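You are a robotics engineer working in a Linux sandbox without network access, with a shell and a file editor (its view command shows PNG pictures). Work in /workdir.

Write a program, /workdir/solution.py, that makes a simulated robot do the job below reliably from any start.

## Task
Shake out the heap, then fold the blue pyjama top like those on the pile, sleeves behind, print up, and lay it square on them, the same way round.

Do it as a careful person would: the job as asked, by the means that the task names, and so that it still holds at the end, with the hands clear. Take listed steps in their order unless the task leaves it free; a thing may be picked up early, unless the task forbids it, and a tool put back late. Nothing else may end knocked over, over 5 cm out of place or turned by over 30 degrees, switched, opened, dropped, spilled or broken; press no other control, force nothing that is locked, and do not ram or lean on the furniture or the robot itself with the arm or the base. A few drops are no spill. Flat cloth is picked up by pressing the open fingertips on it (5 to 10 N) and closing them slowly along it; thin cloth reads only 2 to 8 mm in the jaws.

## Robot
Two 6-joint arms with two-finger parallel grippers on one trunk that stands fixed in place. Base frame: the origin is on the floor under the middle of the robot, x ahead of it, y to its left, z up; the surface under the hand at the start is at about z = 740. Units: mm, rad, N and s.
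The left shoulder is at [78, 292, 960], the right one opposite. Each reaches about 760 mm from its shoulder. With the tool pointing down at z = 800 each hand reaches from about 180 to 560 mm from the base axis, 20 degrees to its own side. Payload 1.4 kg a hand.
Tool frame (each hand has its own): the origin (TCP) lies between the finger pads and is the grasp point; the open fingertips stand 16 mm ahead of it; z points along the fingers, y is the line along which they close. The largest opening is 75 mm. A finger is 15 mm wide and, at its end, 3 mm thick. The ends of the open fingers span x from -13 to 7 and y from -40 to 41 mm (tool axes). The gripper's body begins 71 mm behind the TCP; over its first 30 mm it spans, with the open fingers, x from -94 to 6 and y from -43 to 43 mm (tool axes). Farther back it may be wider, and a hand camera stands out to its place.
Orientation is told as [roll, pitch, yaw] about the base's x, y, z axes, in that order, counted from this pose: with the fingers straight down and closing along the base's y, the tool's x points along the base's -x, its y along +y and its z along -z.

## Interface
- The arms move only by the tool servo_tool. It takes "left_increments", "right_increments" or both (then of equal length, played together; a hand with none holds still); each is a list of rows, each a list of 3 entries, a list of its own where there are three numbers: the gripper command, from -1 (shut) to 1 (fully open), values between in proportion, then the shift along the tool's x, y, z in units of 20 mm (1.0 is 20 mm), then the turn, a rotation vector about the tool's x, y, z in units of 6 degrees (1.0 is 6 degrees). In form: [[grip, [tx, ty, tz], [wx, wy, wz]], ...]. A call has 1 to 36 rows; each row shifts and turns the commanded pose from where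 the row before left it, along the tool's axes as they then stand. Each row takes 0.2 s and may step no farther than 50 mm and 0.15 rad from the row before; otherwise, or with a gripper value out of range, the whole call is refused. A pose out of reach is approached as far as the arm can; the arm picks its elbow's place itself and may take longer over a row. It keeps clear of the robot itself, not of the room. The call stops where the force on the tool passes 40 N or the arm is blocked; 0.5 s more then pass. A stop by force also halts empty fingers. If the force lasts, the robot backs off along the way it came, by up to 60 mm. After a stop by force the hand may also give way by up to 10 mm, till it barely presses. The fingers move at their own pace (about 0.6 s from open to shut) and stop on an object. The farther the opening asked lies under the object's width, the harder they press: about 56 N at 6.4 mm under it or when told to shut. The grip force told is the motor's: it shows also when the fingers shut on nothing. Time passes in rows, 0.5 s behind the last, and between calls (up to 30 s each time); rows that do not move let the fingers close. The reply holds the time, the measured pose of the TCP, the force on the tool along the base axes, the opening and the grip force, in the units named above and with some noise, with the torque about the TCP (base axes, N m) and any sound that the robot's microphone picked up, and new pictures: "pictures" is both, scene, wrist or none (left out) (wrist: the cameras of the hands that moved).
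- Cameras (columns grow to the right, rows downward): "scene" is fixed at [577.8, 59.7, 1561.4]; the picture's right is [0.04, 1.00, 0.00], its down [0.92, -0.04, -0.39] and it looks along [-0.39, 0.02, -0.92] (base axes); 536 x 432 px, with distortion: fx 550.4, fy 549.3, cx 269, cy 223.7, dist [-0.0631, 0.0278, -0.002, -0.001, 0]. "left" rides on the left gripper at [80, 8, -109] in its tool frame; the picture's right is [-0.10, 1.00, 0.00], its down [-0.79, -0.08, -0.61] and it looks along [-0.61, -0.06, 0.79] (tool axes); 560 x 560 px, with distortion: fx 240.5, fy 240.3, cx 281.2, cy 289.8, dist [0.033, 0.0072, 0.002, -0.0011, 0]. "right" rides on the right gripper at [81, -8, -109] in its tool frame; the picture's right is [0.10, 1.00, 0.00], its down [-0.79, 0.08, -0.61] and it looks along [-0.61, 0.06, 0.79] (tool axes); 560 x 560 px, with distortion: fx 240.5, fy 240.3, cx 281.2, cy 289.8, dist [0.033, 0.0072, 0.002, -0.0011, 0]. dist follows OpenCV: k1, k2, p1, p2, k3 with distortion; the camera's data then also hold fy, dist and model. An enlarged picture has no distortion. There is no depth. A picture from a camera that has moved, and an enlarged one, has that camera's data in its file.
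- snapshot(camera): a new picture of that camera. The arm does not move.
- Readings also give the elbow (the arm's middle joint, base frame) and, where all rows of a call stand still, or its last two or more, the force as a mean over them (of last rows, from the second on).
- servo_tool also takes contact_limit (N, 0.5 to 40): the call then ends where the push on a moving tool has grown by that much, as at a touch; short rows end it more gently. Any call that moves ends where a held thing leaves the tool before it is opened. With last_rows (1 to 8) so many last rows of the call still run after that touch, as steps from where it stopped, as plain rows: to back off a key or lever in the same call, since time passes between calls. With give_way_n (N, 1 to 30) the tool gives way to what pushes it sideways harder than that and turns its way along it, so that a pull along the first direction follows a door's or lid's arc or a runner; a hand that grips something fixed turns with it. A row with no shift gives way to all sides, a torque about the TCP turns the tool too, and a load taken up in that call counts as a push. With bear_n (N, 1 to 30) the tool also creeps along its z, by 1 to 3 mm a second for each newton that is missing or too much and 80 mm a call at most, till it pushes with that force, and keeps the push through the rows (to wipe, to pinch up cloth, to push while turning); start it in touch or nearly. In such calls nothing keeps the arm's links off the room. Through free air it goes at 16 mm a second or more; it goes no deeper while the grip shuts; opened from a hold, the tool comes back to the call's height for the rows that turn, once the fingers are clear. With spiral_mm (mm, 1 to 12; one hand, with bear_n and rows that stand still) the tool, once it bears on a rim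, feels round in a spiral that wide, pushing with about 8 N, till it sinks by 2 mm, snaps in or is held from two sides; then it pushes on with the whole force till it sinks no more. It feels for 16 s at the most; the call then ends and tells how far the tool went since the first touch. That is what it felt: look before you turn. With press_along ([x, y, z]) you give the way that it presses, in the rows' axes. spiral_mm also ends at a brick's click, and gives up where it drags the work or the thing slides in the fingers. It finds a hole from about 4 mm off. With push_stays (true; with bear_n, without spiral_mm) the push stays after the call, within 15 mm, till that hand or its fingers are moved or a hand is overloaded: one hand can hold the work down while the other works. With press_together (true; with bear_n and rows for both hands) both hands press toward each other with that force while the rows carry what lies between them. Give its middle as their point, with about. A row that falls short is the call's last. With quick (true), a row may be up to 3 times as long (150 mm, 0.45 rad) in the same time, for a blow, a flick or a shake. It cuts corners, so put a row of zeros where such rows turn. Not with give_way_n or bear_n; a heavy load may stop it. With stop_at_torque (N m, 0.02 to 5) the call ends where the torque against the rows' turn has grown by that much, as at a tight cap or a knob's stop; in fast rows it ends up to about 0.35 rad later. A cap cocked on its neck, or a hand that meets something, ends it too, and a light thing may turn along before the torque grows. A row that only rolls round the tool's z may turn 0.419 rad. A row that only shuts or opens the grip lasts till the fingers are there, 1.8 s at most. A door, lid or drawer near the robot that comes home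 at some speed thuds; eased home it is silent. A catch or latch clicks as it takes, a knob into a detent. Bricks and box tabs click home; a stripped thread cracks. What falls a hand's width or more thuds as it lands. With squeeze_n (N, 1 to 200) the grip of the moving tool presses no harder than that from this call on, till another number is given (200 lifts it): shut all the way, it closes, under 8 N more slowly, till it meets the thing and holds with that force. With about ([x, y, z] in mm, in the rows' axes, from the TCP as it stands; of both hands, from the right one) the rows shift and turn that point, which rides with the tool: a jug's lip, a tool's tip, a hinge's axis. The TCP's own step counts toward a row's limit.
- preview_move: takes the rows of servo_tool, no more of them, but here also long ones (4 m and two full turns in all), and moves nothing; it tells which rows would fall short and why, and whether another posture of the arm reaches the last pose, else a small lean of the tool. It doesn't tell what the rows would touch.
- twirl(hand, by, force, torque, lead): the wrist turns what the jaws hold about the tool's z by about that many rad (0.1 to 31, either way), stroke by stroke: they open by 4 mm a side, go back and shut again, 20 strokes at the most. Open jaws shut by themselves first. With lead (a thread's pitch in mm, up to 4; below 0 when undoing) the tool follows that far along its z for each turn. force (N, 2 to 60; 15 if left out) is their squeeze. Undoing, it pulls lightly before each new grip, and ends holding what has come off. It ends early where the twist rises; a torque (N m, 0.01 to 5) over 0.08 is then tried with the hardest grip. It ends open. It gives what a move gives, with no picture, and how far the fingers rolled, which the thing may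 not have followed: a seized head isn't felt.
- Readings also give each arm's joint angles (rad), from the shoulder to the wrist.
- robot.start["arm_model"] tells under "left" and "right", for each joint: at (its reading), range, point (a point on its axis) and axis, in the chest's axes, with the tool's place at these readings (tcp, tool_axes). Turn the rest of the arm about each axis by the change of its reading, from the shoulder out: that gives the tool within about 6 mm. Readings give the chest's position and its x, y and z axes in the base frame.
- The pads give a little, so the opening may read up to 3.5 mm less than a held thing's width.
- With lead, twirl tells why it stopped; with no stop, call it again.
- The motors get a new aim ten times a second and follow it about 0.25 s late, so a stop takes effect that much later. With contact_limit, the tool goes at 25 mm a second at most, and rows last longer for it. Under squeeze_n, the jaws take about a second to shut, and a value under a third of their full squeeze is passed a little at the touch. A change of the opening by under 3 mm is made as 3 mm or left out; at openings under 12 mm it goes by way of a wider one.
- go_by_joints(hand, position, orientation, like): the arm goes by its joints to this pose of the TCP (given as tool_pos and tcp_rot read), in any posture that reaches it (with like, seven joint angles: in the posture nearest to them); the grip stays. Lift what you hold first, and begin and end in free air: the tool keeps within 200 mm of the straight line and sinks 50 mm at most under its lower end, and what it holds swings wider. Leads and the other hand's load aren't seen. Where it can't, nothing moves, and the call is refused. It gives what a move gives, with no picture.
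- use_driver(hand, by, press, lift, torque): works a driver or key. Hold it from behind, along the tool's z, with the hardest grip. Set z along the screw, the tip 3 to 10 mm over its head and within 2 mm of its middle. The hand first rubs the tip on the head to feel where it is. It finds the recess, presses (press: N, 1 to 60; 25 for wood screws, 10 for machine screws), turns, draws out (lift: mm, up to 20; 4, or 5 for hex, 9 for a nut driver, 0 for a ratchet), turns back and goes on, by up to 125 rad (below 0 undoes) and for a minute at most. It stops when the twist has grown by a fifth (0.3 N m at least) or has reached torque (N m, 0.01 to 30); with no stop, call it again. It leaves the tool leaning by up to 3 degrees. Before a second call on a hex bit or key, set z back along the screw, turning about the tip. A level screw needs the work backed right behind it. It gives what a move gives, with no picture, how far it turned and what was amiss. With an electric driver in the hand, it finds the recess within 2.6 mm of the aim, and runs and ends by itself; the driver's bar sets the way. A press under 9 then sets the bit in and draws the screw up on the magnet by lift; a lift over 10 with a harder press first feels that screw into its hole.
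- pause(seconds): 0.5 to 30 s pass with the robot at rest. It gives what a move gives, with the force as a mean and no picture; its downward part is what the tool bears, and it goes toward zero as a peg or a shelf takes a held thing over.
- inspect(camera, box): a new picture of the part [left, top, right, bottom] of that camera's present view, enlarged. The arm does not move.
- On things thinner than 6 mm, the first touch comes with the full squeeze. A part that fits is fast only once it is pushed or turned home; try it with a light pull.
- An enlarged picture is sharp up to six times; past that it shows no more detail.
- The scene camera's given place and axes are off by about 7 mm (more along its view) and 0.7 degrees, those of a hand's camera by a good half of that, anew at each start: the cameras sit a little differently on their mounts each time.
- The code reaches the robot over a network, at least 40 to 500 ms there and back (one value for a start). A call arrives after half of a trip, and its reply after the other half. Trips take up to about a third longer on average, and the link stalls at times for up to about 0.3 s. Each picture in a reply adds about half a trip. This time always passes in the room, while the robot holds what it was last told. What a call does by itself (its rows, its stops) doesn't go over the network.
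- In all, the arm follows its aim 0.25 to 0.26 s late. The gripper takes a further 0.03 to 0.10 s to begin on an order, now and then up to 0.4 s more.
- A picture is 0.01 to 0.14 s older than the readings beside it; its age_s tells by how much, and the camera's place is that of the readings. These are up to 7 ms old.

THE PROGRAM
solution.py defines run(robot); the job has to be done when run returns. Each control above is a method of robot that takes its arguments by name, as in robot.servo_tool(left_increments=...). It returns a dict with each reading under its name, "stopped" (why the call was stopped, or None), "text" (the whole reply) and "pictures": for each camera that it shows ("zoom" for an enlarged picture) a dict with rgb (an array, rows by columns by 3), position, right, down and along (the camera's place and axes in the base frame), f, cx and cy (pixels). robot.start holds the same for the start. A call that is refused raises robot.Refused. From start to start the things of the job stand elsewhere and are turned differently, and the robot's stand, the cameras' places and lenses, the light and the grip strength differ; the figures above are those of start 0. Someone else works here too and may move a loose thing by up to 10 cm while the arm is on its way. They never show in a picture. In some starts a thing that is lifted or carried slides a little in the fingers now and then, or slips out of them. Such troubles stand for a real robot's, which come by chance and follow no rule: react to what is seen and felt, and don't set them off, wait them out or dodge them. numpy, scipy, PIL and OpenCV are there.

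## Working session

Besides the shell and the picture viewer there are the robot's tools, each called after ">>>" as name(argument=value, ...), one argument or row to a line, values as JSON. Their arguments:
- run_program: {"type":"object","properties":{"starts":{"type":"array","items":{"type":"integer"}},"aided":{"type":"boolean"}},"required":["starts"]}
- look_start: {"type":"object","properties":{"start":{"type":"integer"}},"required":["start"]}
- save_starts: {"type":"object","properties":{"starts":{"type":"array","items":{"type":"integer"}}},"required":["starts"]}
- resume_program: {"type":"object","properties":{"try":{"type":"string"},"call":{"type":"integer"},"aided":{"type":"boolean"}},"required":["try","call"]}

Start 0 reads:
t: 0.0
left_tool_pos: [274.8, 190.3, 1033.7]
left_tcp_rot: [-0.007, -0.007, -0.005]
left_ft_force: [-0.1, 0.9, -0.8]
left_moment: [0.01, -0.02, 0.02]
left_finger_gap: 75.0
left_gripper_force: 0.0
left_joint angles: [0.4, 0.044, 0.0, 1.566, 1.522, 1.567, 0.396]
left_elbow: [89.0, 287.8, 1224.1]
right_tool_pos: [269.2, -54.9, 982.3]
right_tcp_rot: [0.004, -0.014, 0.003]
right_ft_force: [0.1, -0.2, 0.0]
right_moment: [-0.02, -0.01, 0.0]
right_finger_gap: 75.0
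right_gripper_force: 0.0
right_joint angles: [0.773, 0.298, 0.0, 1.47, 1.361, 1.578, 0.77]
right_elbow: [130.1, -232.0, 1212.0]
chest position: [-0.1, 0.2, 960.1]
chest axes: [[1.0, -0.0004, 0.0], [0.0004, 1.0, 0.0], [0.0, 0.0, 1.0]]
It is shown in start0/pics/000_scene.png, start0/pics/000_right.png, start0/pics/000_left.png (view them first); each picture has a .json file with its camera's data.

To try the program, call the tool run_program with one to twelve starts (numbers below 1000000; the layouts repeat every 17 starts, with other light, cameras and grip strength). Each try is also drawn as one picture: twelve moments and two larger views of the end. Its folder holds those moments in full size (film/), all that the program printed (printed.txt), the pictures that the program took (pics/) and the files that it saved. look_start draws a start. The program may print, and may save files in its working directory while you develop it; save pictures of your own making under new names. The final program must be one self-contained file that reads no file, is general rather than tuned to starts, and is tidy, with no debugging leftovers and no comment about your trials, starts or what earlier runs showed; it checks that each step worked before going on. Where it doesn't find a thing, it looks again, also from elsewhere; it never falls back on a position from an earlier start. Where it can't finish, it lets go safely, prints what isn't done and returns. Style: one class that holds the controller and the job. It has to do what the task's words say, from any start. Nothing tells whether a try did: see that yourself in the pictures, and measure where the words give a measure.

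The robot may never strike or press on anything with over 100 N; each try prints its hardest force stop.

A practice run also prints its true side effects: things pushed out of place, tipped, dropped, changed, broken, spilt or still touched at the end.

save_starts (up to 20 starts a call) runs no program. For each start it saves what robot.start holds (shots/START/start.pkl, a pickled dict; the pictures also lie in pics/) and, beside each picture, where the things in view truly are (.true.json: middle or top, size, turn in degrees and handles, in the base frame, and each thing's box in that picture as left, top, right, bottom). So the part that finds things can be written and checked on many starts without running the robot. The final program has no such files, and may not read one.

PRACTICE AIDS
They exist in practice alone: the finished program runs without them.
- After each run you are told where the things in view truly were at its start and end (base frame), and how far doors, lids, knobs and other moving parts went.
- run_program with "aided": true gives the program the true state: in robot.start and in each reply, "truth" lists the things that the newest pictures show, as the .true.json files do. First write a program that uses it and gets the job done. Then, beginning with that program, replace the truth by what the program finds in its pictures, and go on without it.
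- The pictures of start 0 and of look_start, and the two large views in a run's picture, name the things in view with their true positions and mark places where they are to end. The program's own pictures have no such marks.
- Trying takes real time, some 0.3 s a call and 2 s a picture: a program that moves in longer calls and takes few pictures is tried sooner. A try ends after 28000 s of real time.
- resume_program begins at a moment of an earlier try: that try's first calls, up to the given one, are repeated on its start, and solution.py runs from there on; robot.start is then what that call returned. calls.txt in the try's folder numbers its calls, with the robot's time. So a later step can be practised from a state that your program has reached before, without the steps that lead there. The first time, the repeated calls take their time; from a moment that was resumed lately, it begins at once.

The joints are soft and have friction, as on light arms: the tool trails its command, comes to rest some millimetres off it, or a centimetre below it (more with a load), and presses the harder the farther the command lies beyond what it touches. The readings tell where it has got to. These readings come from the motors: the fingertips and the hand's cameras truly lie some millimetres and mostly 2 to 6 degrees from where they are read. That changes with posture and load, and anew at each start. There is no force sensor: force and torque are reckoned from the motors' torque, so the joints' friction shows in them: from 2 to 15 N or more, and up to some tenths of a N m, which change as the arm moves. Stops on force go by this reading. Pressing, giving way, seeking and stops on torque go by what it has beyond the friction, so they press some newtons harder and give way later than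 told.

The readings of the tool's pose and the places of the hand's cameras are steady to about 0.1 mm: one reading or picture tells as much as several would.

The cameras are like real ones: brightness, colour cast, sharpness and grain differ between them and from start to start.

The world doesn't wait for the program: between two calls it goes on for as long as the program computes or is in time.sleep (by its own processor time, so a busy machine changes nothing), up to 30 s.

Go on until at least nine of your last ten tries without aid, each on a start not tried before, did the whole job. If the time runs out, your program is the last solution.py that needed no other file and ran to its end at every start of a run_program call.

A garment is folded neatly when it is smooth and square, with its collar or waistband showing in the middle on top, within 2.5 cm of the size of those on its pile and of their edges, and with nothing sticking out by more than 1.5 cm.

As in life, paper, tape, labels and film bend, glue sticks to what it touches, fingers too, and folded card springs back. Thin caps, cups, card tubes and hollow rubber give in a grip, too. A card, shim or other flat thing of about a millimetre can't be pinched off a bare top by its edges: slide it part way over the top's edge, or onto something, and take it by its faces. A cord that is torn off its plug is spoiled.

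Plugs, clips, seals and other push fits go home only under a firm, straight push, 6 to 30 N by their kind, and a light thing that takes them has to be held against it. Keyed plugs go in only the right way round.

```bash
cd /workdir; ls -laR . | head -50; nproc; free -g; python3 -c "import numpy, scipy, cv2, PIL; print(numpy.__version__, scipy.__version__, cv2.__version__, PIL.__version__)"; for f in start0/pics/*.json; do echo $f; cat $f; echo; done
```

```text
.:
total 16
drwxr-xr-x  4 agent agent 4096 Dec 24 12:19 .
drwxr-xr-x 22 root  root  4096 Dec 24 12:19 ..
drwxr-xr-x  2 agent agent 4096 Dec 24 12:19 pics
drwxr-xr-x  3 agent agent 4096 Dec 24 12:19 start0

./pics:
total 8
drwxr-xr-x 2 agent agent 4096 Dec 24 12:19 .
drwxr-xr-x 4 agent agent 4096 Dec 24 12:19 ..

./start0:
total 12
drwxr-xr-x 3 agent agent 4096 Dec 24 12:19 .
drwxr-xr-x 4 agent agent 4096 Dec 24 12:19 ..
drwxr-xr-x 2 agent agent 4096 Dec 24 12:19 pics

./start0/pics:
total 940
drwxr-xr-x 2 agent agent   4096 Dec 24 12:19 .
drwxr-xr-x 3 agent agent   4096 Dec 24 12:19 ..
-rw-r--r-- 1 agent agent    274 Jan  1  1970 000_left.json
-rw-r--r-- 1 agent agent 304914 Jan  1  1970 000_left.png
-rw-r--r-- 1 agent agent    272 Jan  1  1970 000_right.json
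-rw-r--r-- 1 agent agent 350507 Jan  1  1970 000_right.png
-rw-r--r-- 1 agent agent    272 Jan  1  1970 000_scene.json
-rw-r--r-- 1 agent agent 281918 Jan  1  1970 000_scene.png
2
               total        used        free      shared  buff/cache   available
Mem:               3           0           3           0           0           3
Swap:              0           0           0
2.3.5 1.16.1 4.12.0 12.3.0
start0/pics/000_left.json
{"position": [193.4, 199.7, 1142.4], "right": [0.1019, 0.9948, -0.0039], "down": [0.7814, -0.0776, 0.6192], "along": [0.6156, -0.0661, -0.7852], "f": 240.5, "cx": 281.2, "cy": 289.8, "fy": 240.3, "dist": [0.033, 0.0072, 0.002, -0.0011, 0], "model": "radial", "age_s": 0.108}
start0/pics/000_right.json
{"position": [187.4, -64.6, 1090.3], "right": [-0.1013, 0.9949, 0.0037], "down": [0.7771, 0.0768, 0.6247], "along": [0.6212, 0.0662, -0.7809], "f": 240.5, "cx": 281.2, "cy": 289.8, "fy": 240.3, "dist": [0.033, 0.0072, 0.002, -0.0011, 0], "model": "radial", "age_s": 0.117}
start0/pics/000_scene.json
{"position": [577.8, 59.7, 1561.4], "right": [0.0399, 0.9992, 0.0], "down": [0.9188, -0.0367, -0.3931], "along": [-0.3928, 0.0157, -0.9195], "f": 550.4, "cx": 269.0, "cy": 223.7, "fy": 549.3, "dist": [-0.0631, 0.0278, -0.002, -0.001, 0], "model": "radial", "age_s": 0.124}
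```

View /workdir/start0/pics/000_scene.png

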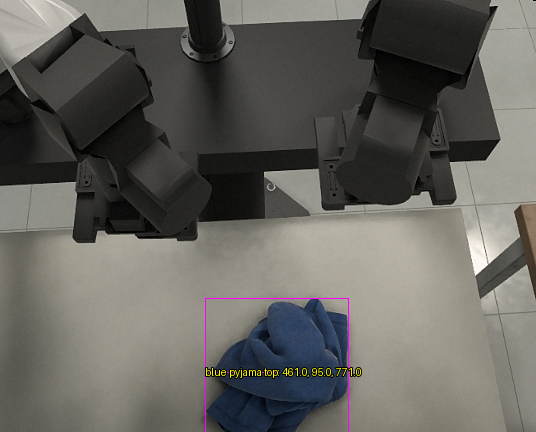

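View /workdir/start0/pics/000_right.png

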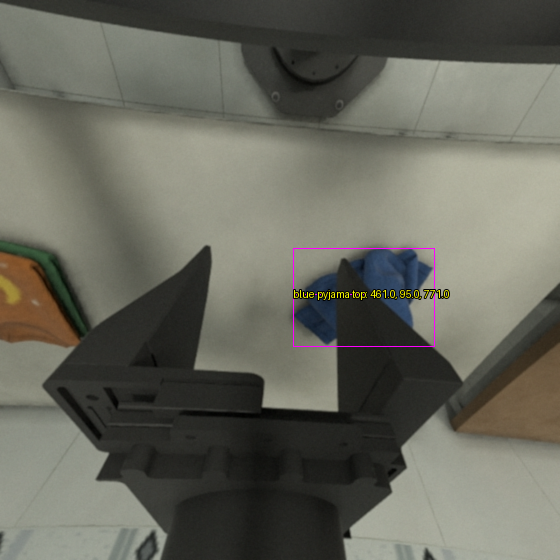

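View /workdir/start0/pics/000_left.png

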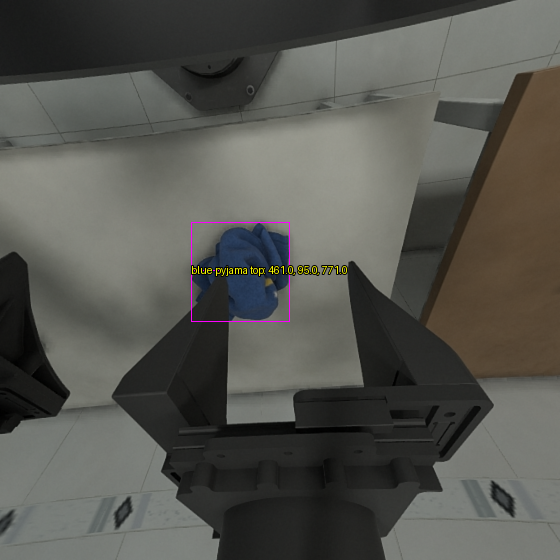

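>>> save_starts(
  starts=[0,1,2,3,4,5,6,7,8,9,10,11,12,13,14,15,16],
)

```text
shots/0: start.pkl, pics/000_scene.true.json, pics/000_right.true.json, pics/000_left.true.json
shots/1: start.pkl, pics/000_scene.true.json, pics/000_right.true.json, pics/000_left.true.json
shots/2: start.pkl, pics/000_scene.true.json, pics/000_right.true.json, pics/000_left.true.json
shots/3: start.pkl, pics/000_scene.true.json, pics/000_right.true.json, pics/000_left.true.json
shots/4: start.pkl, pics/000_scene.true.json, pics/000_right.true.json, pics/000_left.true.json
shots/5: start.pkl, pics/000_scene.true.json, pics/000_right.true.json, pics/000_left.true.json
shots/6: start.pkl, pics/000_scene.true.json, pics/000_right.true.json, pics/000_left.true.json
shots/7: start.pkl, pics/000_scene.true.json, pics/000_right.true.json, pics/000_left.true.json
shots/8: start.pkl, pics/000_scene.true.json, pics/000_right.true.json, pics/000_left.true.json
shots/9: start.pkl, pics/000_scene.true.json, pics/000_right.true.json, pics/000_left.true.json
shots/10: start.pkl, pics/000_scene.true.json, pics/000_right.true.json, pics/000_left.true.json
shots/11: start.pkl, pics/000_scene.true.json, pics/000_right.true.json, pics/000_left.true.json
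shots/12: start.pkl, pics/000_scene.true.json, pics/000_right.true.json, pics/000_left.true.json
shots/13: start.pkl, pics/000_scene.true.json, pics/000_right.true.json, pics/000_left.true.json
shots/14: start.pkl, pics/000_scene.true.json, pics/000_right.true.json, pics/000_left.true.json
shots/15: start.pkl, pics/000_scene.true.json, pics/000_right.true.json, pics/000_left.true.json
shots/16: start.pkl, pics/000_scene.true.json, pics/000_right.true.json, pics/000_left.true.json
```

>>> look_start(
  start=1,
)

```text
t: 0.0
left_tool_pos: [269.9, -34.9, 985.1]
left_tcp_rot: [-0.016, 0.0, -0.007]
left_ft_force: [-0.3, 0.8, -1.0]
left_moment: [0.02, 0.02, 0.0]
left_finger_gap: 75.0
left_gripper_force: 0.1
left_joint angles: [0.92, 0.606, 0.0, 1.014, 1.51, 1.562, 0.913]
left_elbow: [163.0, 164.9, 1177.0]
right_tool_pos: [257.5, -297.8, 981.1]
right_tcp_rot: [0.012, -0.007, 0.004]
right_ft_force: [-0.2, 0.2, -0.3]
right_moment: [0.03, -0.01, -0.01]
right_finger_gap: 75.0
right_gripper_force: 0.1
right_joint angles: [0.002, -0.122, 0.0, 1.936, 1.323, 1.559, -0.002]
right_elbow: [48.2, -300.1, 1222.0]
chest position: [0.0, 0.2, 959.9]
chest axes: [[1.0, 0.0, 0.0], [0.0, 1.0, 0.0], [0.0, 0.0, 1.0]]
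pictures: runs/002_start1/pics/000_scene.png, runs/002_start1/pics/000_right.png, runs/002_start1/pics/000_left.png
```

```bash
cd /workdir; ls -R shots/0 runs; for s in 0 1 2 3; do for f in shots/$s/pics/*.true.json; do echo $f; cat $f; echo; done; done
python3 - <<'E'
import pickle
d=pickle.load(open('shots/0/start.pkl','rb'))
for k,v in d.items():
    if k=='pictures':
        for c,p in v.items():
            print(c,{kk:(vv if kk!='rgb' else vv.shape) for kk,vv in p.items()})
    else: print(k,':',v)
E
```

```text
runs:
002_start1

runs/002_start1:
pics

runs/002_start1/pics:
000_left.json
000_left.png
000_right.json
000_right.png
000_scene.json
000_scene.png

shots/0:
pics
start.pkl

shots/0/pics:
000_left.json
000_left.png
000_left.true.json
000_right.json
000_right.png
000_right.true.json
000_scene.json
000_scene.png
000_scene.true.json
shots/0/pics/000_left.true.json
{"time_s": 0.0, "things": [{"name": "blue pyjama top", "centre": [461.0, 95.0, 771.0], "corners": [[514.0, -23.0, 751.0], [562.0, 51.0, 742.0], [400.0, 189.0, 746.0], [359.0, 142.0, 744.0]], "top_z": 849.0, "own_corners": [[383.0, 87.0, 741.0], [456.0, 97.0, 742.0], [514.0, -6.0, 741.0], [406.0, 169.0, 741.0]], "lies_open": 0.2, "neck": [546.0, 72.0, 745.0], "box": [191, 222, 289, 321]}]}
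shots/0/pics/000_right.true.json
{"time_s": 0.0, "things": [{"name": "blue pyjama top", "centre": [461.0, 95.0, 771.0], "corners": [[514.0, -23.0, 751.0], [562.0, 51.0, 742.0], [400.0, 189.0, 746.0], [359.0, 142.0, 744.0]], "top_z": 849.0, "own_corners": [[383.0, 87.0, 741.0], [456.0, 97.0, 742.0], [514.0, -6.0, 741.0], [406.0, 169.0, 741.0]], "lies_open": 0.2, "neck": [546.0, 72.0, 745.0], "box": [293, 248, 434, 346]}]}
shots/0/pics/000_scene.true.json
{"time_s": 0.0, "things": [{"name": "blue pyjama top", "centre": [461.0, 95.0, 771.0], "corners": [[514.0, -23.0, 751.0], [562.0, 51.0, 742.0], [400.0, 189.0, 746.0], [359.0, 142.0, 744.0]], "top_z": 849.0, "own_corners": [[383.0, 87.0, 741.0], [456.0, 97.0, 742.0], [514.0, -6.0, 741.0], [406.0, 169.0, 741.0]], "lies_open": 0.2, "neck": [546.0, 72.0, 745.0], "box": [205, 298, 348, 444]}]}
shots/1/pics/000_left.true.json
{"time_s": 0.0, "things": [{"name": "blue pyjama top", "centre": [393.0, -330.0, 771.0], "corners": [[363.0, -456.0, 751.0], [446.0, -427.0, 742.0], [420.0, -235.0, 745.0], [341.0, -231.0, 744.0]], "top_z": 849.0, "own_corners": [[326.0, -289.0, 741.0], [390.0, -325.0, 742.0], [373.0, -442.0, 741.0], [395.0, -238.0, 741.0]], "lies_open": 0.21, "neck": [446.0, -401.0, 745.0], "box": [18, 198, 186, 313]}]}
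shots/1/pics/000_right.true.json
{"time_s": 0.0, "things": [{"name": "blue pyjama top", "centre": [393.0, -330.0, 771.0], "corners": [[363.0, -456.0, 751.0], [446.0, -427.0, 742.0], [420.0, -235.0, 745.0], [341.0, -231.0, 744.0]], "top_z": 849.0, "own_corners": [[326.0, -289.0, 741.0], [390.0, -325.0, 742.0], [373.0, -442.0, 741.0], [395.0, -238.0, 741.0]], "lies_open": 0.21, "neck": [446.0, -401.0, 745.0], "box": [173, 216, 325, 325]}]}
shots/1/pics/000_scene.true.json
{"time_s": 0.0, "things": [{"name": "blue pyjama top", "centre": [393.0, -330.0, 771.0], "corners": [[363.0, -456.0, 751.0], [446.0, -427.0, 742.0], [420.0, -235.0, 745.0], [341.0, -231.0, 744.0]], "top_z": 849.0, "own_corners": [[326.0, -289.0, 741.0], [390.0, -325.0, 742.0], [373.0, -442.0, 741.0], [395.0, -238.0, 741.0]], "lies_open": 0.21, "neck": [446.0, -401.0, 745.0], "box": [225, 325, 352, 444]}]}
shots/2/pics/000_left.true.json
{"time_s": 0.0, "things": [{"name": "blue pyjama top", "centre": [428.0, 15.0, 771.0], "corners": [[359.0, -94.0, 751.0], [447.0, -94.0, 742.0], [474.0, 117.0, 746.0], [412.0, 126.0, 744.0]], "top_z": 849.0, "own_corners": [[379.0, 75.0, 741.0], [427.0, 20.0, 742.0], [373.0, -85.0, 741.0], [461.0, 102.0, 741.0]], "lies_open": 0.21, "neck": [456.0, -69.0, 745.0], "box": [137, 220, 288, 333]}]}
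shots/2/pics/000_right.true.json
{"time_s": 0.0, "things": [{"name": "blue pyjama top", "centre": [428.0, 15.0, 771.0], "corners": [[359.0, -94.0, 751.0], [447.0, -94.0, 742.0], [474.0, 117.0, 746.0], [412.0, 126.0, 744.0]], "top_z": 849.0, "own_corners": [[379.0, 75.0, 741.0], [427.0, 20.0, 742.0], [373.0, -85.0, 741.0], [461.0, 102.0, 741.0]], "lies_open": 0.21, "neck": [456.0, -69.0, 745.0], "box": [321, 218, 444, 322]}]}
shots/2/pics/000_scene.true.json
{"time_s": 0.0, "things": [{"name": "blue pyjama top", "centre": [428.0, 15.0, 771.0], "corners": [[359.0, -94.0, 751.0], [447.0, -94.0, 742.0], [474.0, 117.0, 746.0], [412.0, 126.0, 744.0]], "top_z": 849.0, "own_corners": [[379.0, 75.0, 741.0], [427.0, 20.0, 742.0], [373.0, -85.0, 741.0], [461.0, 102.0, 741.0]], "lies_open": 0.21, "neck": [456.0, -69.0, 745.0], "box": [191, 212, 294, 287]}]}
shots/3/pics/000_left.true.json
{"time_s": 0.0, "things": [{"name": "blue pyjama top", "centre": [360.0, 139.0, 771.0], "corners": [[454.0, 50.0, 751.0], [470.0, 137.0, 742.0], [290.0, 210.0, 745.0], [248.0, 143.0, 744.0]], "top_z": 849.0, "own_corners": [[291.0, 101.0, 741.0], [354.0, 139.0, 742.0], [447.0, 66.0, 741.0], [280.0, 186.0, 741.0]], "lies_open": 0.21, "neck": [447.0, 151.0, 745.0], "box": [126, 91, 261, 271]}]}
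shots/3/pics/000_right.true.json
{"time_s": 0.0, "things": [{"name": "blue pyjama top", "centre": [360.0, 139.0, 771.0], "corners": [[454.0, 50.0, 751.0], [470.0, 137.0, 742.0], [290.0, 210.0, 745.0], [248.0, 143.0, 744.0]], "top_z": 849.0, "own_corners": [[291.0, 101.0, 741.0], [354.0, 139.0, 742.0], [447.0, 66.0, 741.0], [280.0, 186.0, 741.0]], "lies_open": 0.21, "neck": [447.0, 151.0, 745.0], "box": [299, 170, 441, 307]}]}
shots/3/pics/000_scene.true.json
{"time_s": 0.0, "things": [{"name": "blue pyjama top", "centre": [360.0, 139.0, 771.0], "corners": [[454.0, 50.0, 751.0], [470.0, 137.0, 742.0], [290.0, 210.0, 745.0], [248.0, 143.0, 744.0]], "top_z": 849.0, "own_corners": [[291.0, 101.0, 741.0], [354.0, 139.0, 742.0], [447.0, 66.0, 741.0], [280.0, 186.0, 741.0]], "lies_open": 0.21, "neck": [447.0, 151.0, 745.0], "box": [134, 223, 257, 369]}]}
stopped : None
text : t: 0.0
left_tool_pos: [274.8, 190.3, 1033.7]
left_tcp_rot: [-0.007, -0.007, -0.005]
left_ft_force: [-0.1, 0.9, -0.8]
left_moment: [0.01, -0.02, 0.02]
left_finger_gap: 75.0
left_gripper_force: 0.0
left_joint angles: [0.4, 0.044, 0.0, 1.566, 1.522, 1.567, 0.396]
left_elbow: [89.0, 287.8, 1224.1]
right_tool_pos: [269.2, -54.9, 982.3]
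right_tcp_rot: [0.004, -0.014, 0.003]
right_ft_force: [0.1, -0.2, 0.0]
right_moment: [-0.02, -0.01, 0.0]
right_finger_gap: 75.0
right_gripper_force: 0.0
right_joint angles: [0.773, 0.298, 0.0, 1.47, 1.361, 1.578, 0.77]
right_elbow: [130.1, -232.0, 1212.0]
chest position: [-0.1, 0.2, 960.1]
chest axes: [[1.0, -0.0004, 0.0], [0.0004, 1.0, 0.0], [0.0, 0.0, 1.0]]
t : 0.0
left_tool_pos : [274.8, 190.3, 1033.7]
left_tcp_rot : [-0.007, -0.007, -0.005]
left_ft_force : [-0.1, 0.9, -0.8]
left_moment : [0.01, -0.02, 0.02]
left_finger_gap : 75.0
left_gripper_force : 0.0
left_joint angles : [0.4, 0.044, 0.0, 1.566, 1.522, 1.567, 0.396]
left_elbow : [89.0, 287.8, 1224.1]
right_tool_pos : [269.2, -54.9, 982.3]
right_tcp_rot : [0.004, -0.014, 0.003]
right_ft_force : [0.1, -0.2, 0.0]
right_moment : [-0.02, -0.01, 0.0]
right_finger_gap : 75.0
right_gripper_force : 0.0
right_joint angles : [0.773, 0.298, 0.0, 1.47, 1.361, 1.578, 0.77]
right_elbow : [130.1, -232.0, 1212.0]
chest position : [-0.1, 0.2, 960.1]
chest axes : [[1.0, -0.0004, 0.0], [0.0004, 1.0, 0.0], [0.0, 0.0, 1.0]]
scene {'position': array([ 577.8,   59.7, 1561.4]), 'right': array([0.0399, 0.9992, 0.    ]), 'down': array([ 0.9188, -0.0367, -0.3931]), 'along': array([-0.3928,  0.0157, -0.9195]), 'f': 550.4, 'cx': 269.0, 'cy': 223.7, 'fy': 549.3, 'dist': array([-0.0631,  0.0278, -0.002 , -0.001 ,  0.    ]), 'model': 'radial', 'age_s': 0.124, 'rgb': (432, 536, 3)}
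right {'position': array([ 187.4,  -64.6, 1090.3]), 'right': array([-0.1013,  0.9949,  0.0037]), 'down': array([0.7771, 0.0768, 0.6247]), 'along': array([ 0.6212,  0.0662, -0.7809]), 'f': 240.5, 'cx': 281.2, 'cy': 289.8, 'fy': 240.3, 'dist': array([ 0.033 ,  0.0072,  0.002 , -0.0011,  0.    ]), 'model': 'radial', 'age_s': 0.117, 'rgb': (560, 560, 3)}
left {'position': array([ 193.4,  199.7, 1142.4]), 'right': array([ 0.1019,  0.9948, -0.0039]), 'down': array([ 0.7814, -0.0776,  0.6192]), 'along': array([ 0.6156, -0.0661, -0.7852]), 'f': 240.5, 'cx': 281.2, 'cy': 289.8, 'fy': 240.3, 'dist': array([ 0.033 ,  0.0072,  0.002 , -0.0011,  0.    ]), 'model': 'radial', 'age_s': 0.108, 'rgb': (560, 560, 3)}
arm_model : {'left': {'at': [0.39985, 0.04416, 0.0, 1.56556, 1.52245, 1.56818, 0.39567], 'range': [[-2.58309, 3.01942], [-1.53589, 2.05949], [0.0, 0.0], [0.03491, 3.05433], [-1.53589, 1.53589], [0.03491, 3.10669], [-2.05949, 2.05949]], 'point': [[60.0, 300.0, -40.9], [78.4, 292.2, 0.0], [78.4, 292.2, 0.0], [89.1, 287.7, 263.7], [316.8, 191.5, 314.2], [353.8, 175.8, 240.6], [317.7, 191.0, 204.9]], 'axis': [[0.0, 0.0, -1.0], [0.3892, 0.9211, 0.0], [0.0, 0.0, 0.0], [0.3892, 0.9211, 0.0], [0.3892, 0.9211, 0.0], [0.9211, -0.3892, 0.0096], [-0.0078, 0.0062, 1.0]], 'slides': [False, False, False, False, False, False, False], 'tcp': [274.7, 190.4, 73.6], 'tool_axes': [[-1.0, 0.0041, -0.0078], [0.0042, 1.0, -0.0061], [0.0078, -0.0062, -1.0]]}, 'right': {'at': [0.77318, 0.2981, 0.0, 1.46957, 1.36066, 1.57813, 0.76899], 'range': [[-2.58309, 3.01942], [-1.53589, 2.05949], [0.0, 0.0], [0.03491, 3.05433], [-1.53589, 1.53589], [0.03491, 3.10669], [-2.05949, 2.05949]], 'point': [[60.0, -300.0, -40.9], [74.3, -286.0, 0.0], [74.3, -286.0, 0.0], [129.8, -231.8, 252.4], [310.1, -55.8, 263.2], [339.1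, -27.6, 189.8], [311.4, -55.0, 154.0]], 'axis': [[0.0, 0.0, 1.0], [-0.6985, 0.7157, 0.0], [0.0, 0.0, 0.0], [-0.6985, 0.7157, 0.0], [-0.6985, 0.7157, 0.0], [-0.7156, -0.6984, -0.0131], [0.0146, 0.0039, -0.9999]], 'slides': [False, False, False, False, False, False, False], 'tcp': [269.3, -54.7, 22.3], 'tool_axes': [[-0.9999, -0.0042, -0.0146], [-0.0043, 1.0, 0.0038], [0.0146, 0.0039, -0.9999]]}}
```

```bash
cd /workdir; mkdir -p tmp; python3 - <<'E'
import pickle, numpy as np, cv2
for part,ss in enumerate([range(0,6),range(6,12),range(12,17)]):
    rows=[]
    for s in ss:
        d=pickle.load(open(f'shots/{s}/start.pkl','rb'))
        ims=[]
        for c in ['right','scene','left']:
            im=d['pictures'][c]['rgb'].copy()
            im=cv2.resize(im,(int(im.shape[1]*330/im.shape[0]),330),interpolation=cv2.INTER_AREA)
            cv2.putText(im,f'{s} {c}',(5,20),0,0.6,(255,255,0),2)
            ims.append(im)
        rows.append(np.hstack(ims))
    while len(rows)<6: rows.append(rows[0]*0)
    M=np.hstack([np.vstack(rows[:3]),np.vstack(rows[3:])])
    cv2.imwrite(f'tmp/m{part}.png',M[...,::-1])
E
```

```text
(no output)
```

View /workdir/tmp/m0.png

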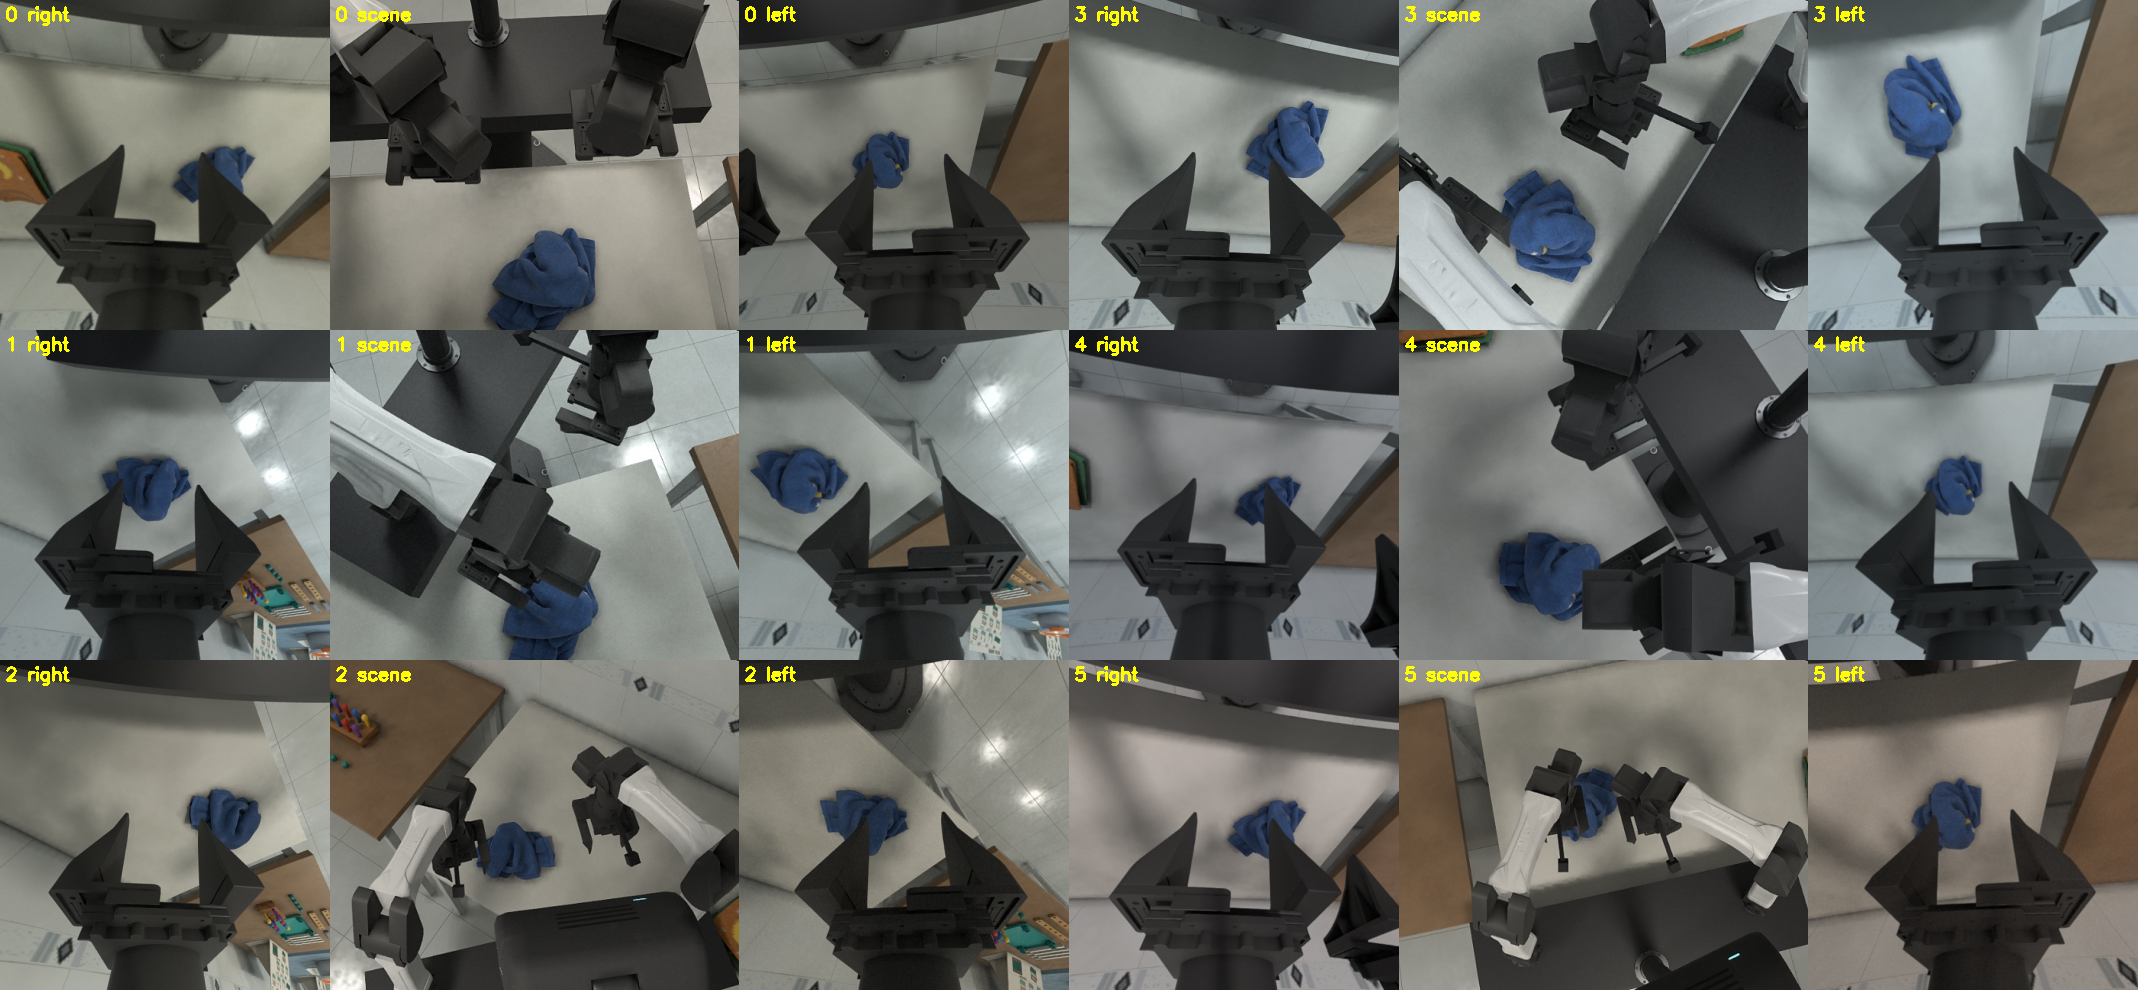

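View /workdir/tmp/m1.png

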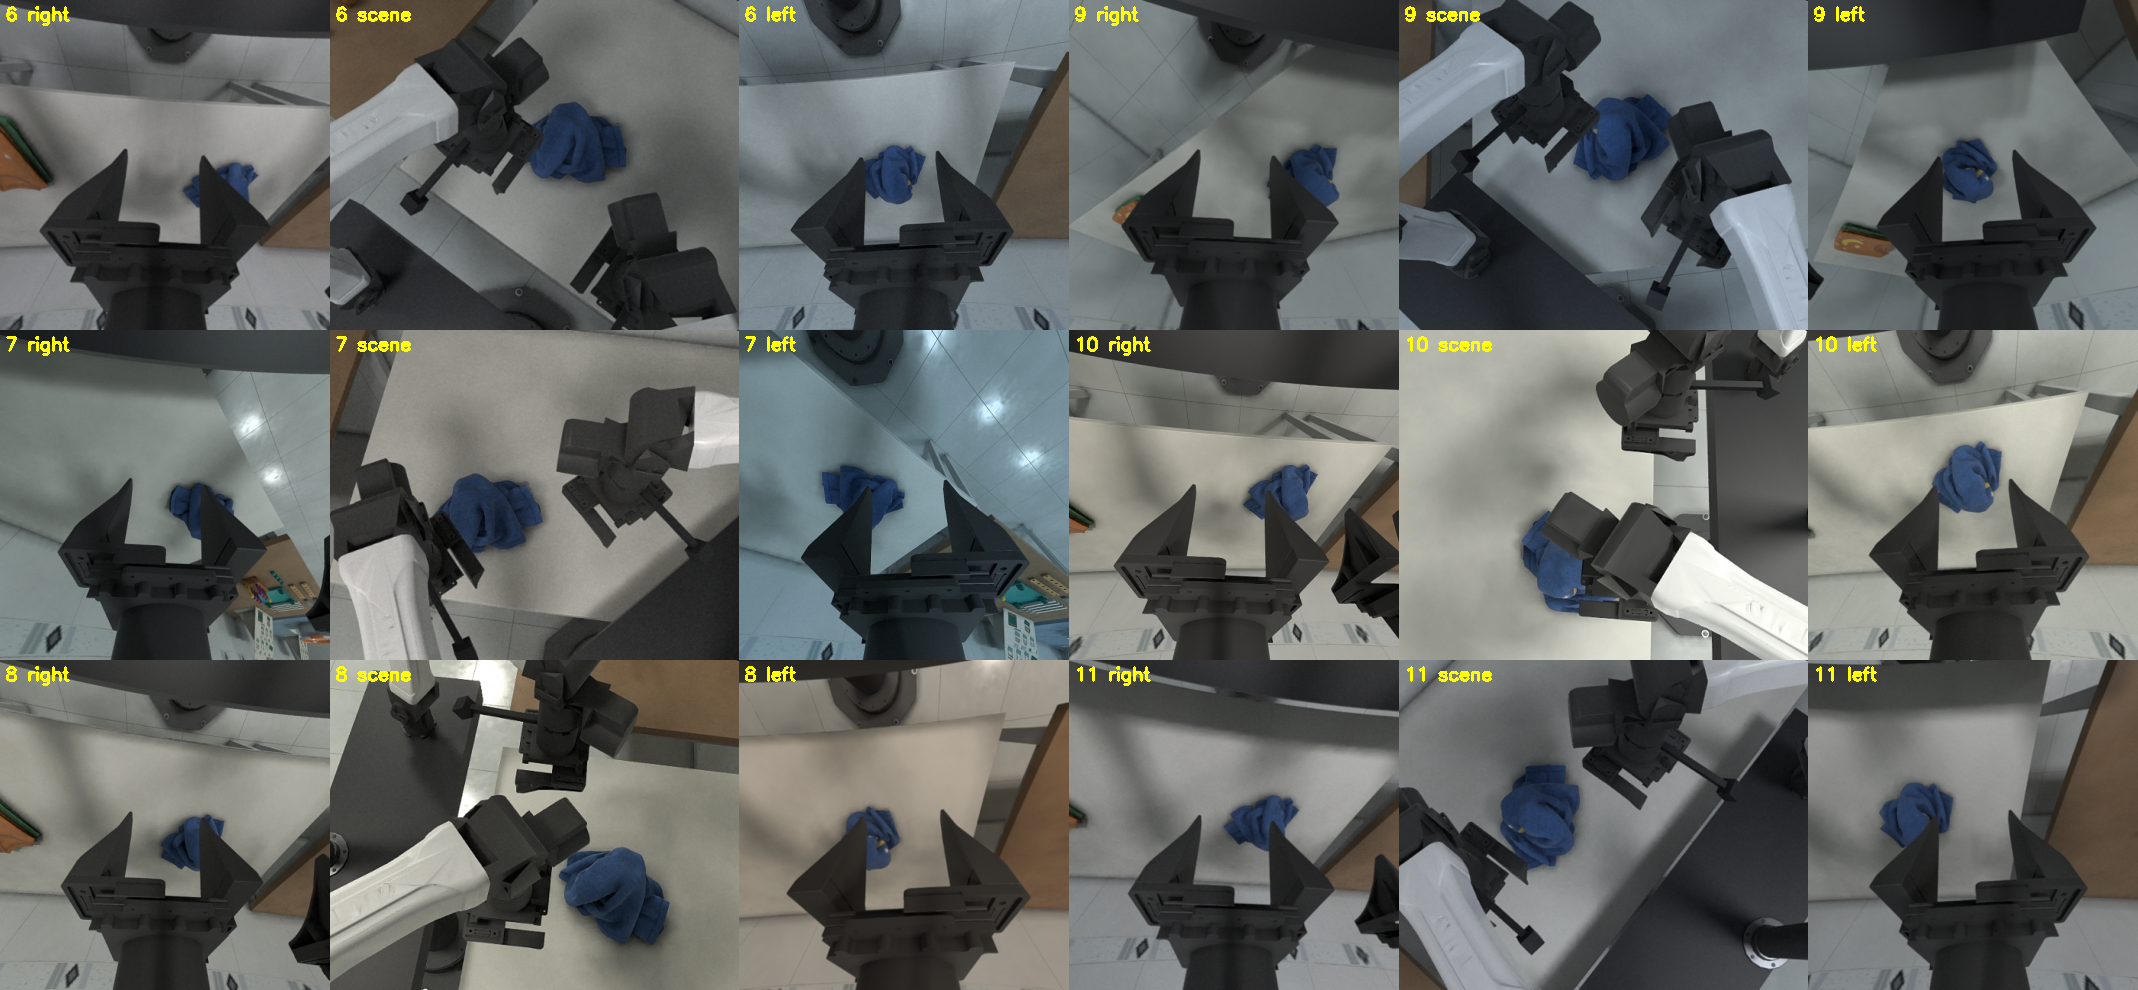

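View /workdir/tmp/m2.png

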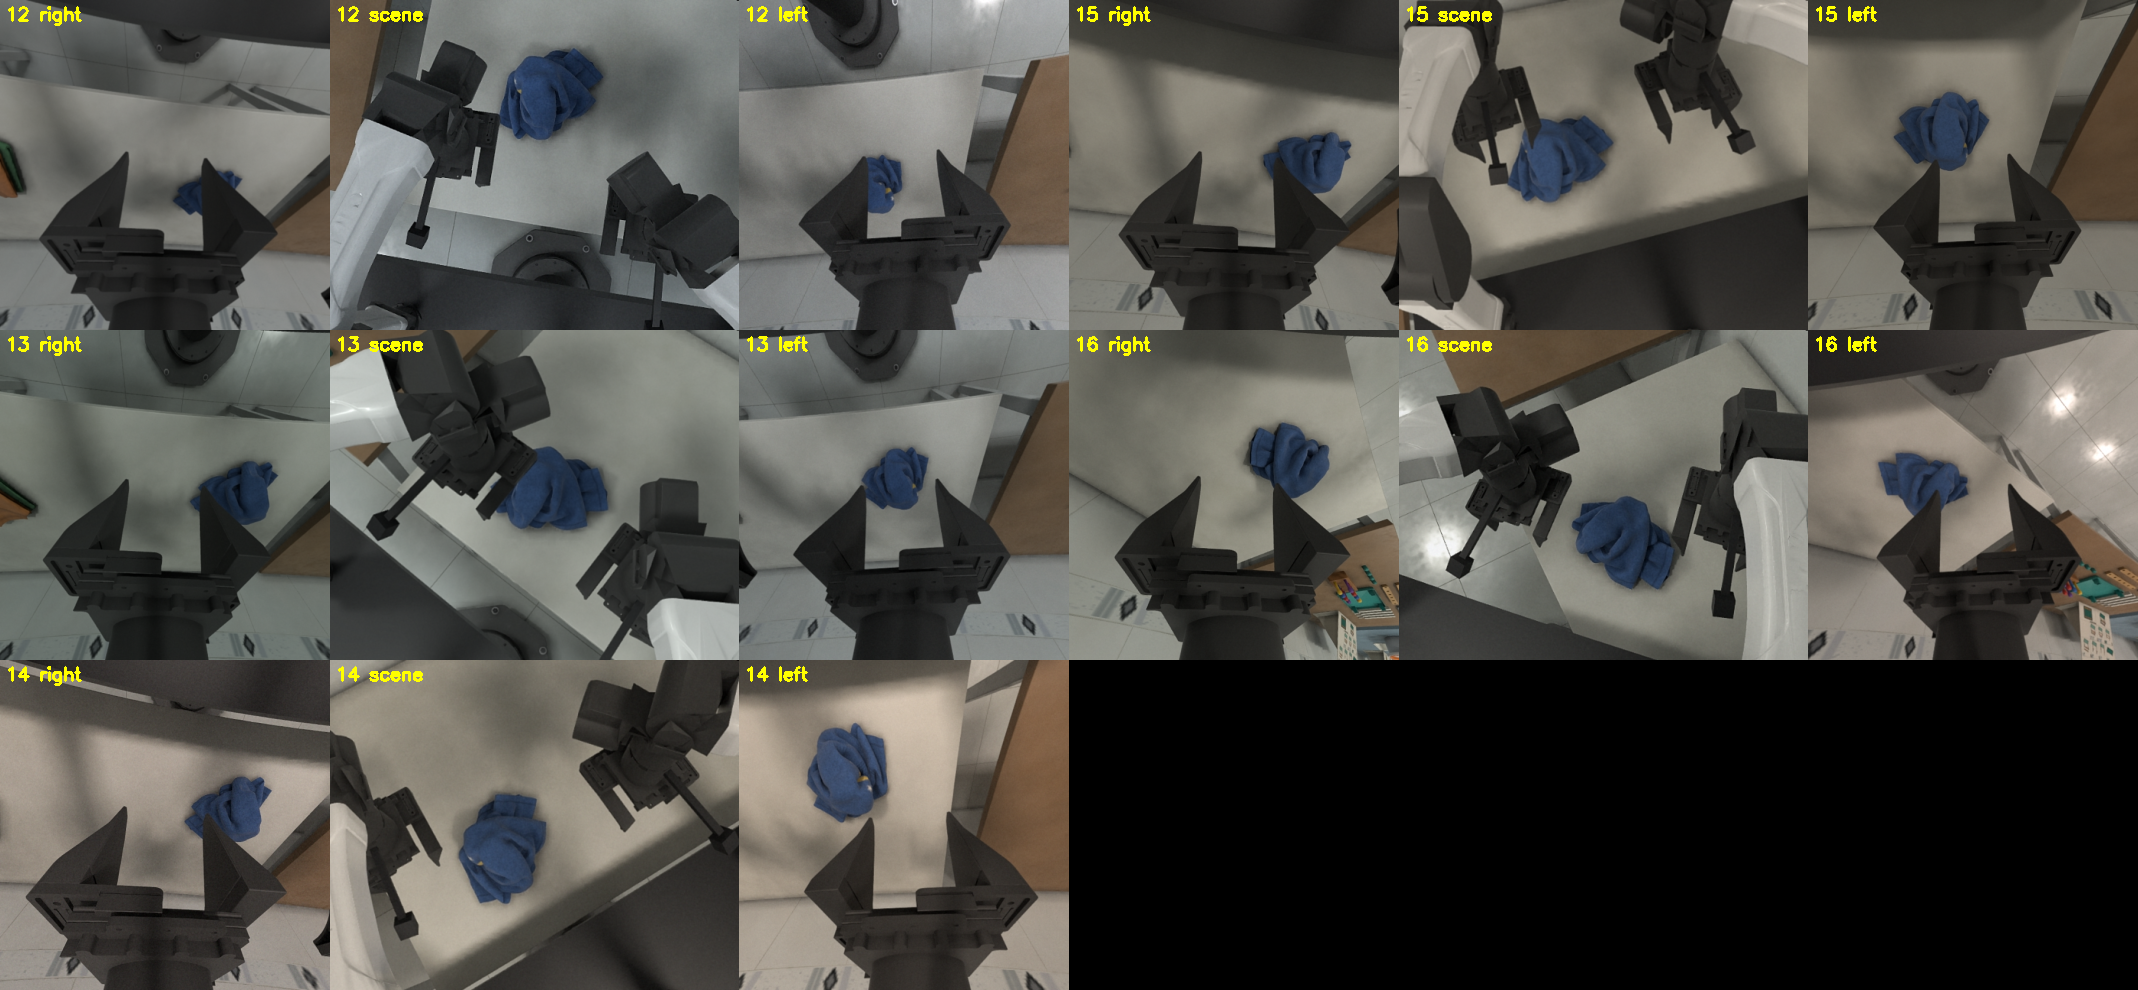

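```bash
cd /workdir; python3 - <<'E'
import pickle, json, numpy as np
for s in range(17):
    d=pickle.load(open(f'shots/{s}/start.pkl','rb'))
    p=d['pictures']['scene']
    print(s,'cam',p['position'],p['along'],p['right'],p['f'],p['rgb'].shape, 'L',d['left_tool_pos'],'R',d['right_tool_pos'])
    seen={}
    for c in ['scene','left','right']:
        for t in json.load(open(f'shots/{s}/pics/000_{c}.true.json'))['things']:
            t.pop('box'); seen[t['name']]=t
    for t in seen.values():
        if t['name'].startswith('blue'): print('   ',t['centre'],t['top_z'],t['neck'],t['lies_open'])
        else: print('   ',t)
E
```

```text
0 cam [ 577.8   59.7 1561.4] [-0.3928  0.0157 -0.9195] [0.0399 0.9992 0.    ] 550.4 (432, 536, 3) L [274.8, 190.3, 1033.7] R [269.2, -54.9, 982.3]
    [461.0, 95.0, 771.0] 849.0 [546.0, 72.0, 745.0] 0.2
1 cam [ 359.4 -375.8 1595. ] [-0.127   0.2355 -0.9636] [0.8802 0.4746 0.    ] 550.4 (432, 536, 3) L [269.9, -34.9, 985.1] R [257.5, -297.8, 981.1]
    [393.0, -330.0, 771.0] 849.0 [446.0, -401.0, 745.0] 0.21
2 cam [ -67.9   65.7 1898.6] [ 0.4204 -0.1042 -0.9013] [-0.2405 -0.9706  0.    ] 550.4 (432, 536, 3) L [304.3, 136.1, 983.0] R [278.7, -180.9, 1025.8]
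    [428.0, 15.0, 771.0] 849.0 [456.0, -69.0, 745.0] 0.21
3 cam [ 161.1  229.7 1583.7] [ 0.1893 -0.2894 -0.9383] [-0.8368 -0.5475  0.    ] 550.4 (432, 536, 3) L [338.4, 252.1, 1005.7] R [271.5, -25.0, 983.4]
    [360.0, 139.0, 771.0] 849.0 [447.0, 151.0, 745.0] 0.21
4 cam [ 383.2   91.2 1610.8] [-0.0776 -0.1391 -0.9872] [-0.8733  0.4872  0.    ] 550.4 (432, 536, 3) L [298.8, 145.8, 1029.8] R [250.1, -100.0, 1014.0]
    [475.0, 56.0, 771.0] 849.0 [562.0, 40.0, 745.0] 0.21
5 cam [ 101.2   86.  1950.5] [ 0.1943 -0.0427 -0.98  ] [-0.2146 -0.9767  0.    ] 550.4 (432, 536, 3) L [306.0, 140.6, 982.8] R [267.4, -61.9, 981.9]
    [436.0, 78.0, 771.0] 849.0 [521.0, 55.0, 745.0] 0.2
6 cam [ 231.9   59.5 1602.4] [ 0.2178  0.152  -0.9641] [ 0.5725 -0.8199  0.    ] 550.4 (432, 536, 3) L [318.1, 233.5, 982.0] R [271.9, -38.2, 982.0]
    [521.0, 175.0, 771.0] 849.0 [600.0, 136.0, 745.0] 0.21
7 cam [ 194.6  157.3 1608.2] [ 0.2818 -0.2183 -0.9343] [-0.6124 -0.7906  0.    ] 550.4 (432, 536, 3) L [338.8, 204.7, 982.7] R [265.9, -71.1, 981.9]
    [496.0, 72.0, 771.0] 849.0 [507.0, -16.0, 745.0] 0.2
8 cam [ 349.6 -195.7 1576.7] [-0.046   0.384  -0.9222] [0.9929 0.119  0.    ] 550.4 (432, 536, 3) L [297.5, 150.7, 982.2] R [266.9, -68.0, 982.5]
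    [493.0, 34.0, 771.0] 849.0 [582.0, 36.0, 745.0] 0.21
9 cam [ 139.7   64.2 1595.9] [ 0.2503  0.2029 -0.9467] [ 0.6297 -0.7768  0.    ] 550.4 (432, 536, 3) L [253.3, 301.1, 981.2] R [272.0, 44.4, 982.2]
    [443.0, 264.0, 771.0] 849.0 [528.0, 290.0, 745.0] 0.2
10 cam [ 365.4  199.2 1578.3] [ 0.0139 -0.2892 -0.9572] [-0.9988 -0.0481  0.    ] 550.4 (432, 536, 3) L [302.9, 138.4, 982.3] R [259.1, -92.0, 1009.4]
    [433.0, 95.0, 771.0] 849.0 [519.0, 74.0, 745.0] 0.2
11 cam [ 179.5  179.4 1607.2] [ 0.1699 -0.2168 -0.9613] [-0.7871 -0.6168  0.    ] 550.4 (432, 536, 3) L [328.3, 222.3, 982.5] R [265.7, -60.1, 1009.1]
    [452.0, 57.0, 771.0] 849.0 [533.0, 22.0, 745.0] 0.21
12 cam [ 299.4   94.1 1614.4] [ 0.0909  0.0146 -0.9958] [ 0.1584 -0.9874  0.    ] 550.4 (432, 536, 3) L [328.6, 225.1, 981.8] R [266.5, -67.5, 982.1]
    [547.0, 114.0, 771.0] 849.0 [633.0, 95.0, 745.0] 0.2
13 cam [ 218.1  -64.1 1586. ] [ 0.2325  0.1803 -0.9557] [ 0.6128 -0.7902  0.    ] 550.4 (432, 536, 3) L [301.8, 136.6, 1017.3] R [302.7, -130.6, 982.6]
    [455.0, 94.0, 771.0] 849.0 [538.0, 63.0, 745.0] 0.21
14 cam [ 191.3  139.1 1597.3] [ 0.2085 -0.1252 -0.97  ] [-0.5147 -0.8573  0.    ] 550.4 (432, 536, 3) L [356.2, 240.2, 983.0] R [255.6, -94.8, 1020.6]
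    [373.0, 100.0, 771.0] 849.0 [459.0, 79.0, 745.0] 0.2
15 cam [  25.5  140.2 1586.6] [ 0.3665 -0.0944 -0.9256] [-0.2494 -0.9684  0.    ] 550.4 (432, 536, 3) L [330.3, 215.1, 981.7] R [270.0, -60.0, 1017.5]
    [399.0, 142.0, 771.0] 849.0 [470.0, 90.0, 745.0] 0.2
16 cam [ 120.9 -163.8 1593.1] [ 0.3733  0.1129 -0.9208] [ 0.2894 -0.9572  0.    ] 550.4 (432, 536, 3) L [272.0, 41.7, 982.7] R [306.6, -248.2, 1028.2]
    [383.0, -106.0, 771.0] 849.0 [401.0, -193.0, 745.0] 0.2
```

```bash
cd /workdir; mkdir -p dev; cat > dev/base.py <<'E'
import numpy as np, cv2, time, pickle
from scipy.spatial.transform import Rotation as Rot

R0 = np.diag([-1.0, 1.0, -1.0])
def rpy2R(r): return Rot.from_euler('xyz', r).as_matrix() @ R0
def R2rpy(R): return Rot.from_matrix(R @ R0).as_euler('xyz')
def down(yaw=0.0, pitch=0.0, roll=0.0): return rpy2R(np.radians([roll, pitch, yaw]))

class Bot:
    def __init__(s, robot):
        s.r = robot; s.last = robot.start; s.n = 0
        s.grip = {h: 1.0 if robot.start[h+'_finger_gap'] > 60 else -1.0 for h in ('left','right')}
    def pose(s, h):
        return np.array(s.last[h+'_tool_pos'], float), rpy2R(s.last[h+'_tcp_rot'])
    def rows(s, p, R, path):
        out = []
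        for q, Q, g in path:
            out.append([float(g), list(R.T @ (q - p) / 20), list(Rot.from_matrix(R.T @ Q).as_rotvec() / np.radians(6))])
            p, R = q, Q
        return out
    def go(s, step=40, **kw):
        goals = {h: kw.pop(h) for h in ('left','right') if h in kw}
        n = 1
        for h, (q, Q) in goals.items():
            p, R = s.pose(h)
            n = max(n, int(np.ceil(np.linalg.norm(np.array(q) - p) / step)), int(np.ceil(Rot.from_matrix(R.T @ Q).magnitude() / 0.14)))
        args = {}
        for h, (q, Q) in goals.items():
            p, R = s.pose(h); q = np.array(q, float)
            rv = Rot.from_matrix(R.T @ Q).as_rotvec()
            args[h+'_increments'] = s.rows(p, R, [(p + (q - p) * k / n, R @ Rot.from_rotvec(rv * k / n).as_matrix(), s.grip[h]) for k in range(1, n + 1)])
        t = time.time()
        s.last = s.r.servo_tool(**args, **kw)
        print('go', {h: (np.round(g[0]), s.last[h+'_tool_pos'], s.last[h+'_tcp_rot'], s.last[h+'_ft_force']) for h, g in goals.items()}, s.last['stopped'], 't', s.last['t'], 'real %.1f' % (time.time() - t))
        return s.last
E
cat dev/base.py > solution.py; cat >> solution.py <<'E'

def run(robot):
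    b = Bot(robot)
    print(robot.start.get('truth'))
    r = b.go(right=([330, -330, 1050], down(-50, 0)), left=([300, 120, 1000], down(0, 20)), pictures='both')
    print(r['text']); print(r.get('truth'))
    r = b.go(right=([400, -480, 1000], down(-50, 25)), pictures='both')
    print(r['text']); print(r.get('truth'))
    t=time.time(); r = robot.inspect(camera='right', box=[80, 0, 480, 400]); print(time.time()-t, r['text'], r.get('truth'))
    print({k:v for k,v in r['pictures']['zoom'].items() if k!='rgb'}, r['pictures']['zoom']['rgb'].shape)
    t=time.time(); r = robot.inspect(camera='scene', box=[190, 280, 370, 432]); print(time.time()-t)
    print({k:v for k,v in r['pictures']['zoom'].items() if k!='rgb'}, r['pictures']['zoom']['rgb'].shape)
    print(robot.preview_move(right_increments=[[1,[0,0,-20],[0,0,0]]]))
E
```

```text
(no output)
```

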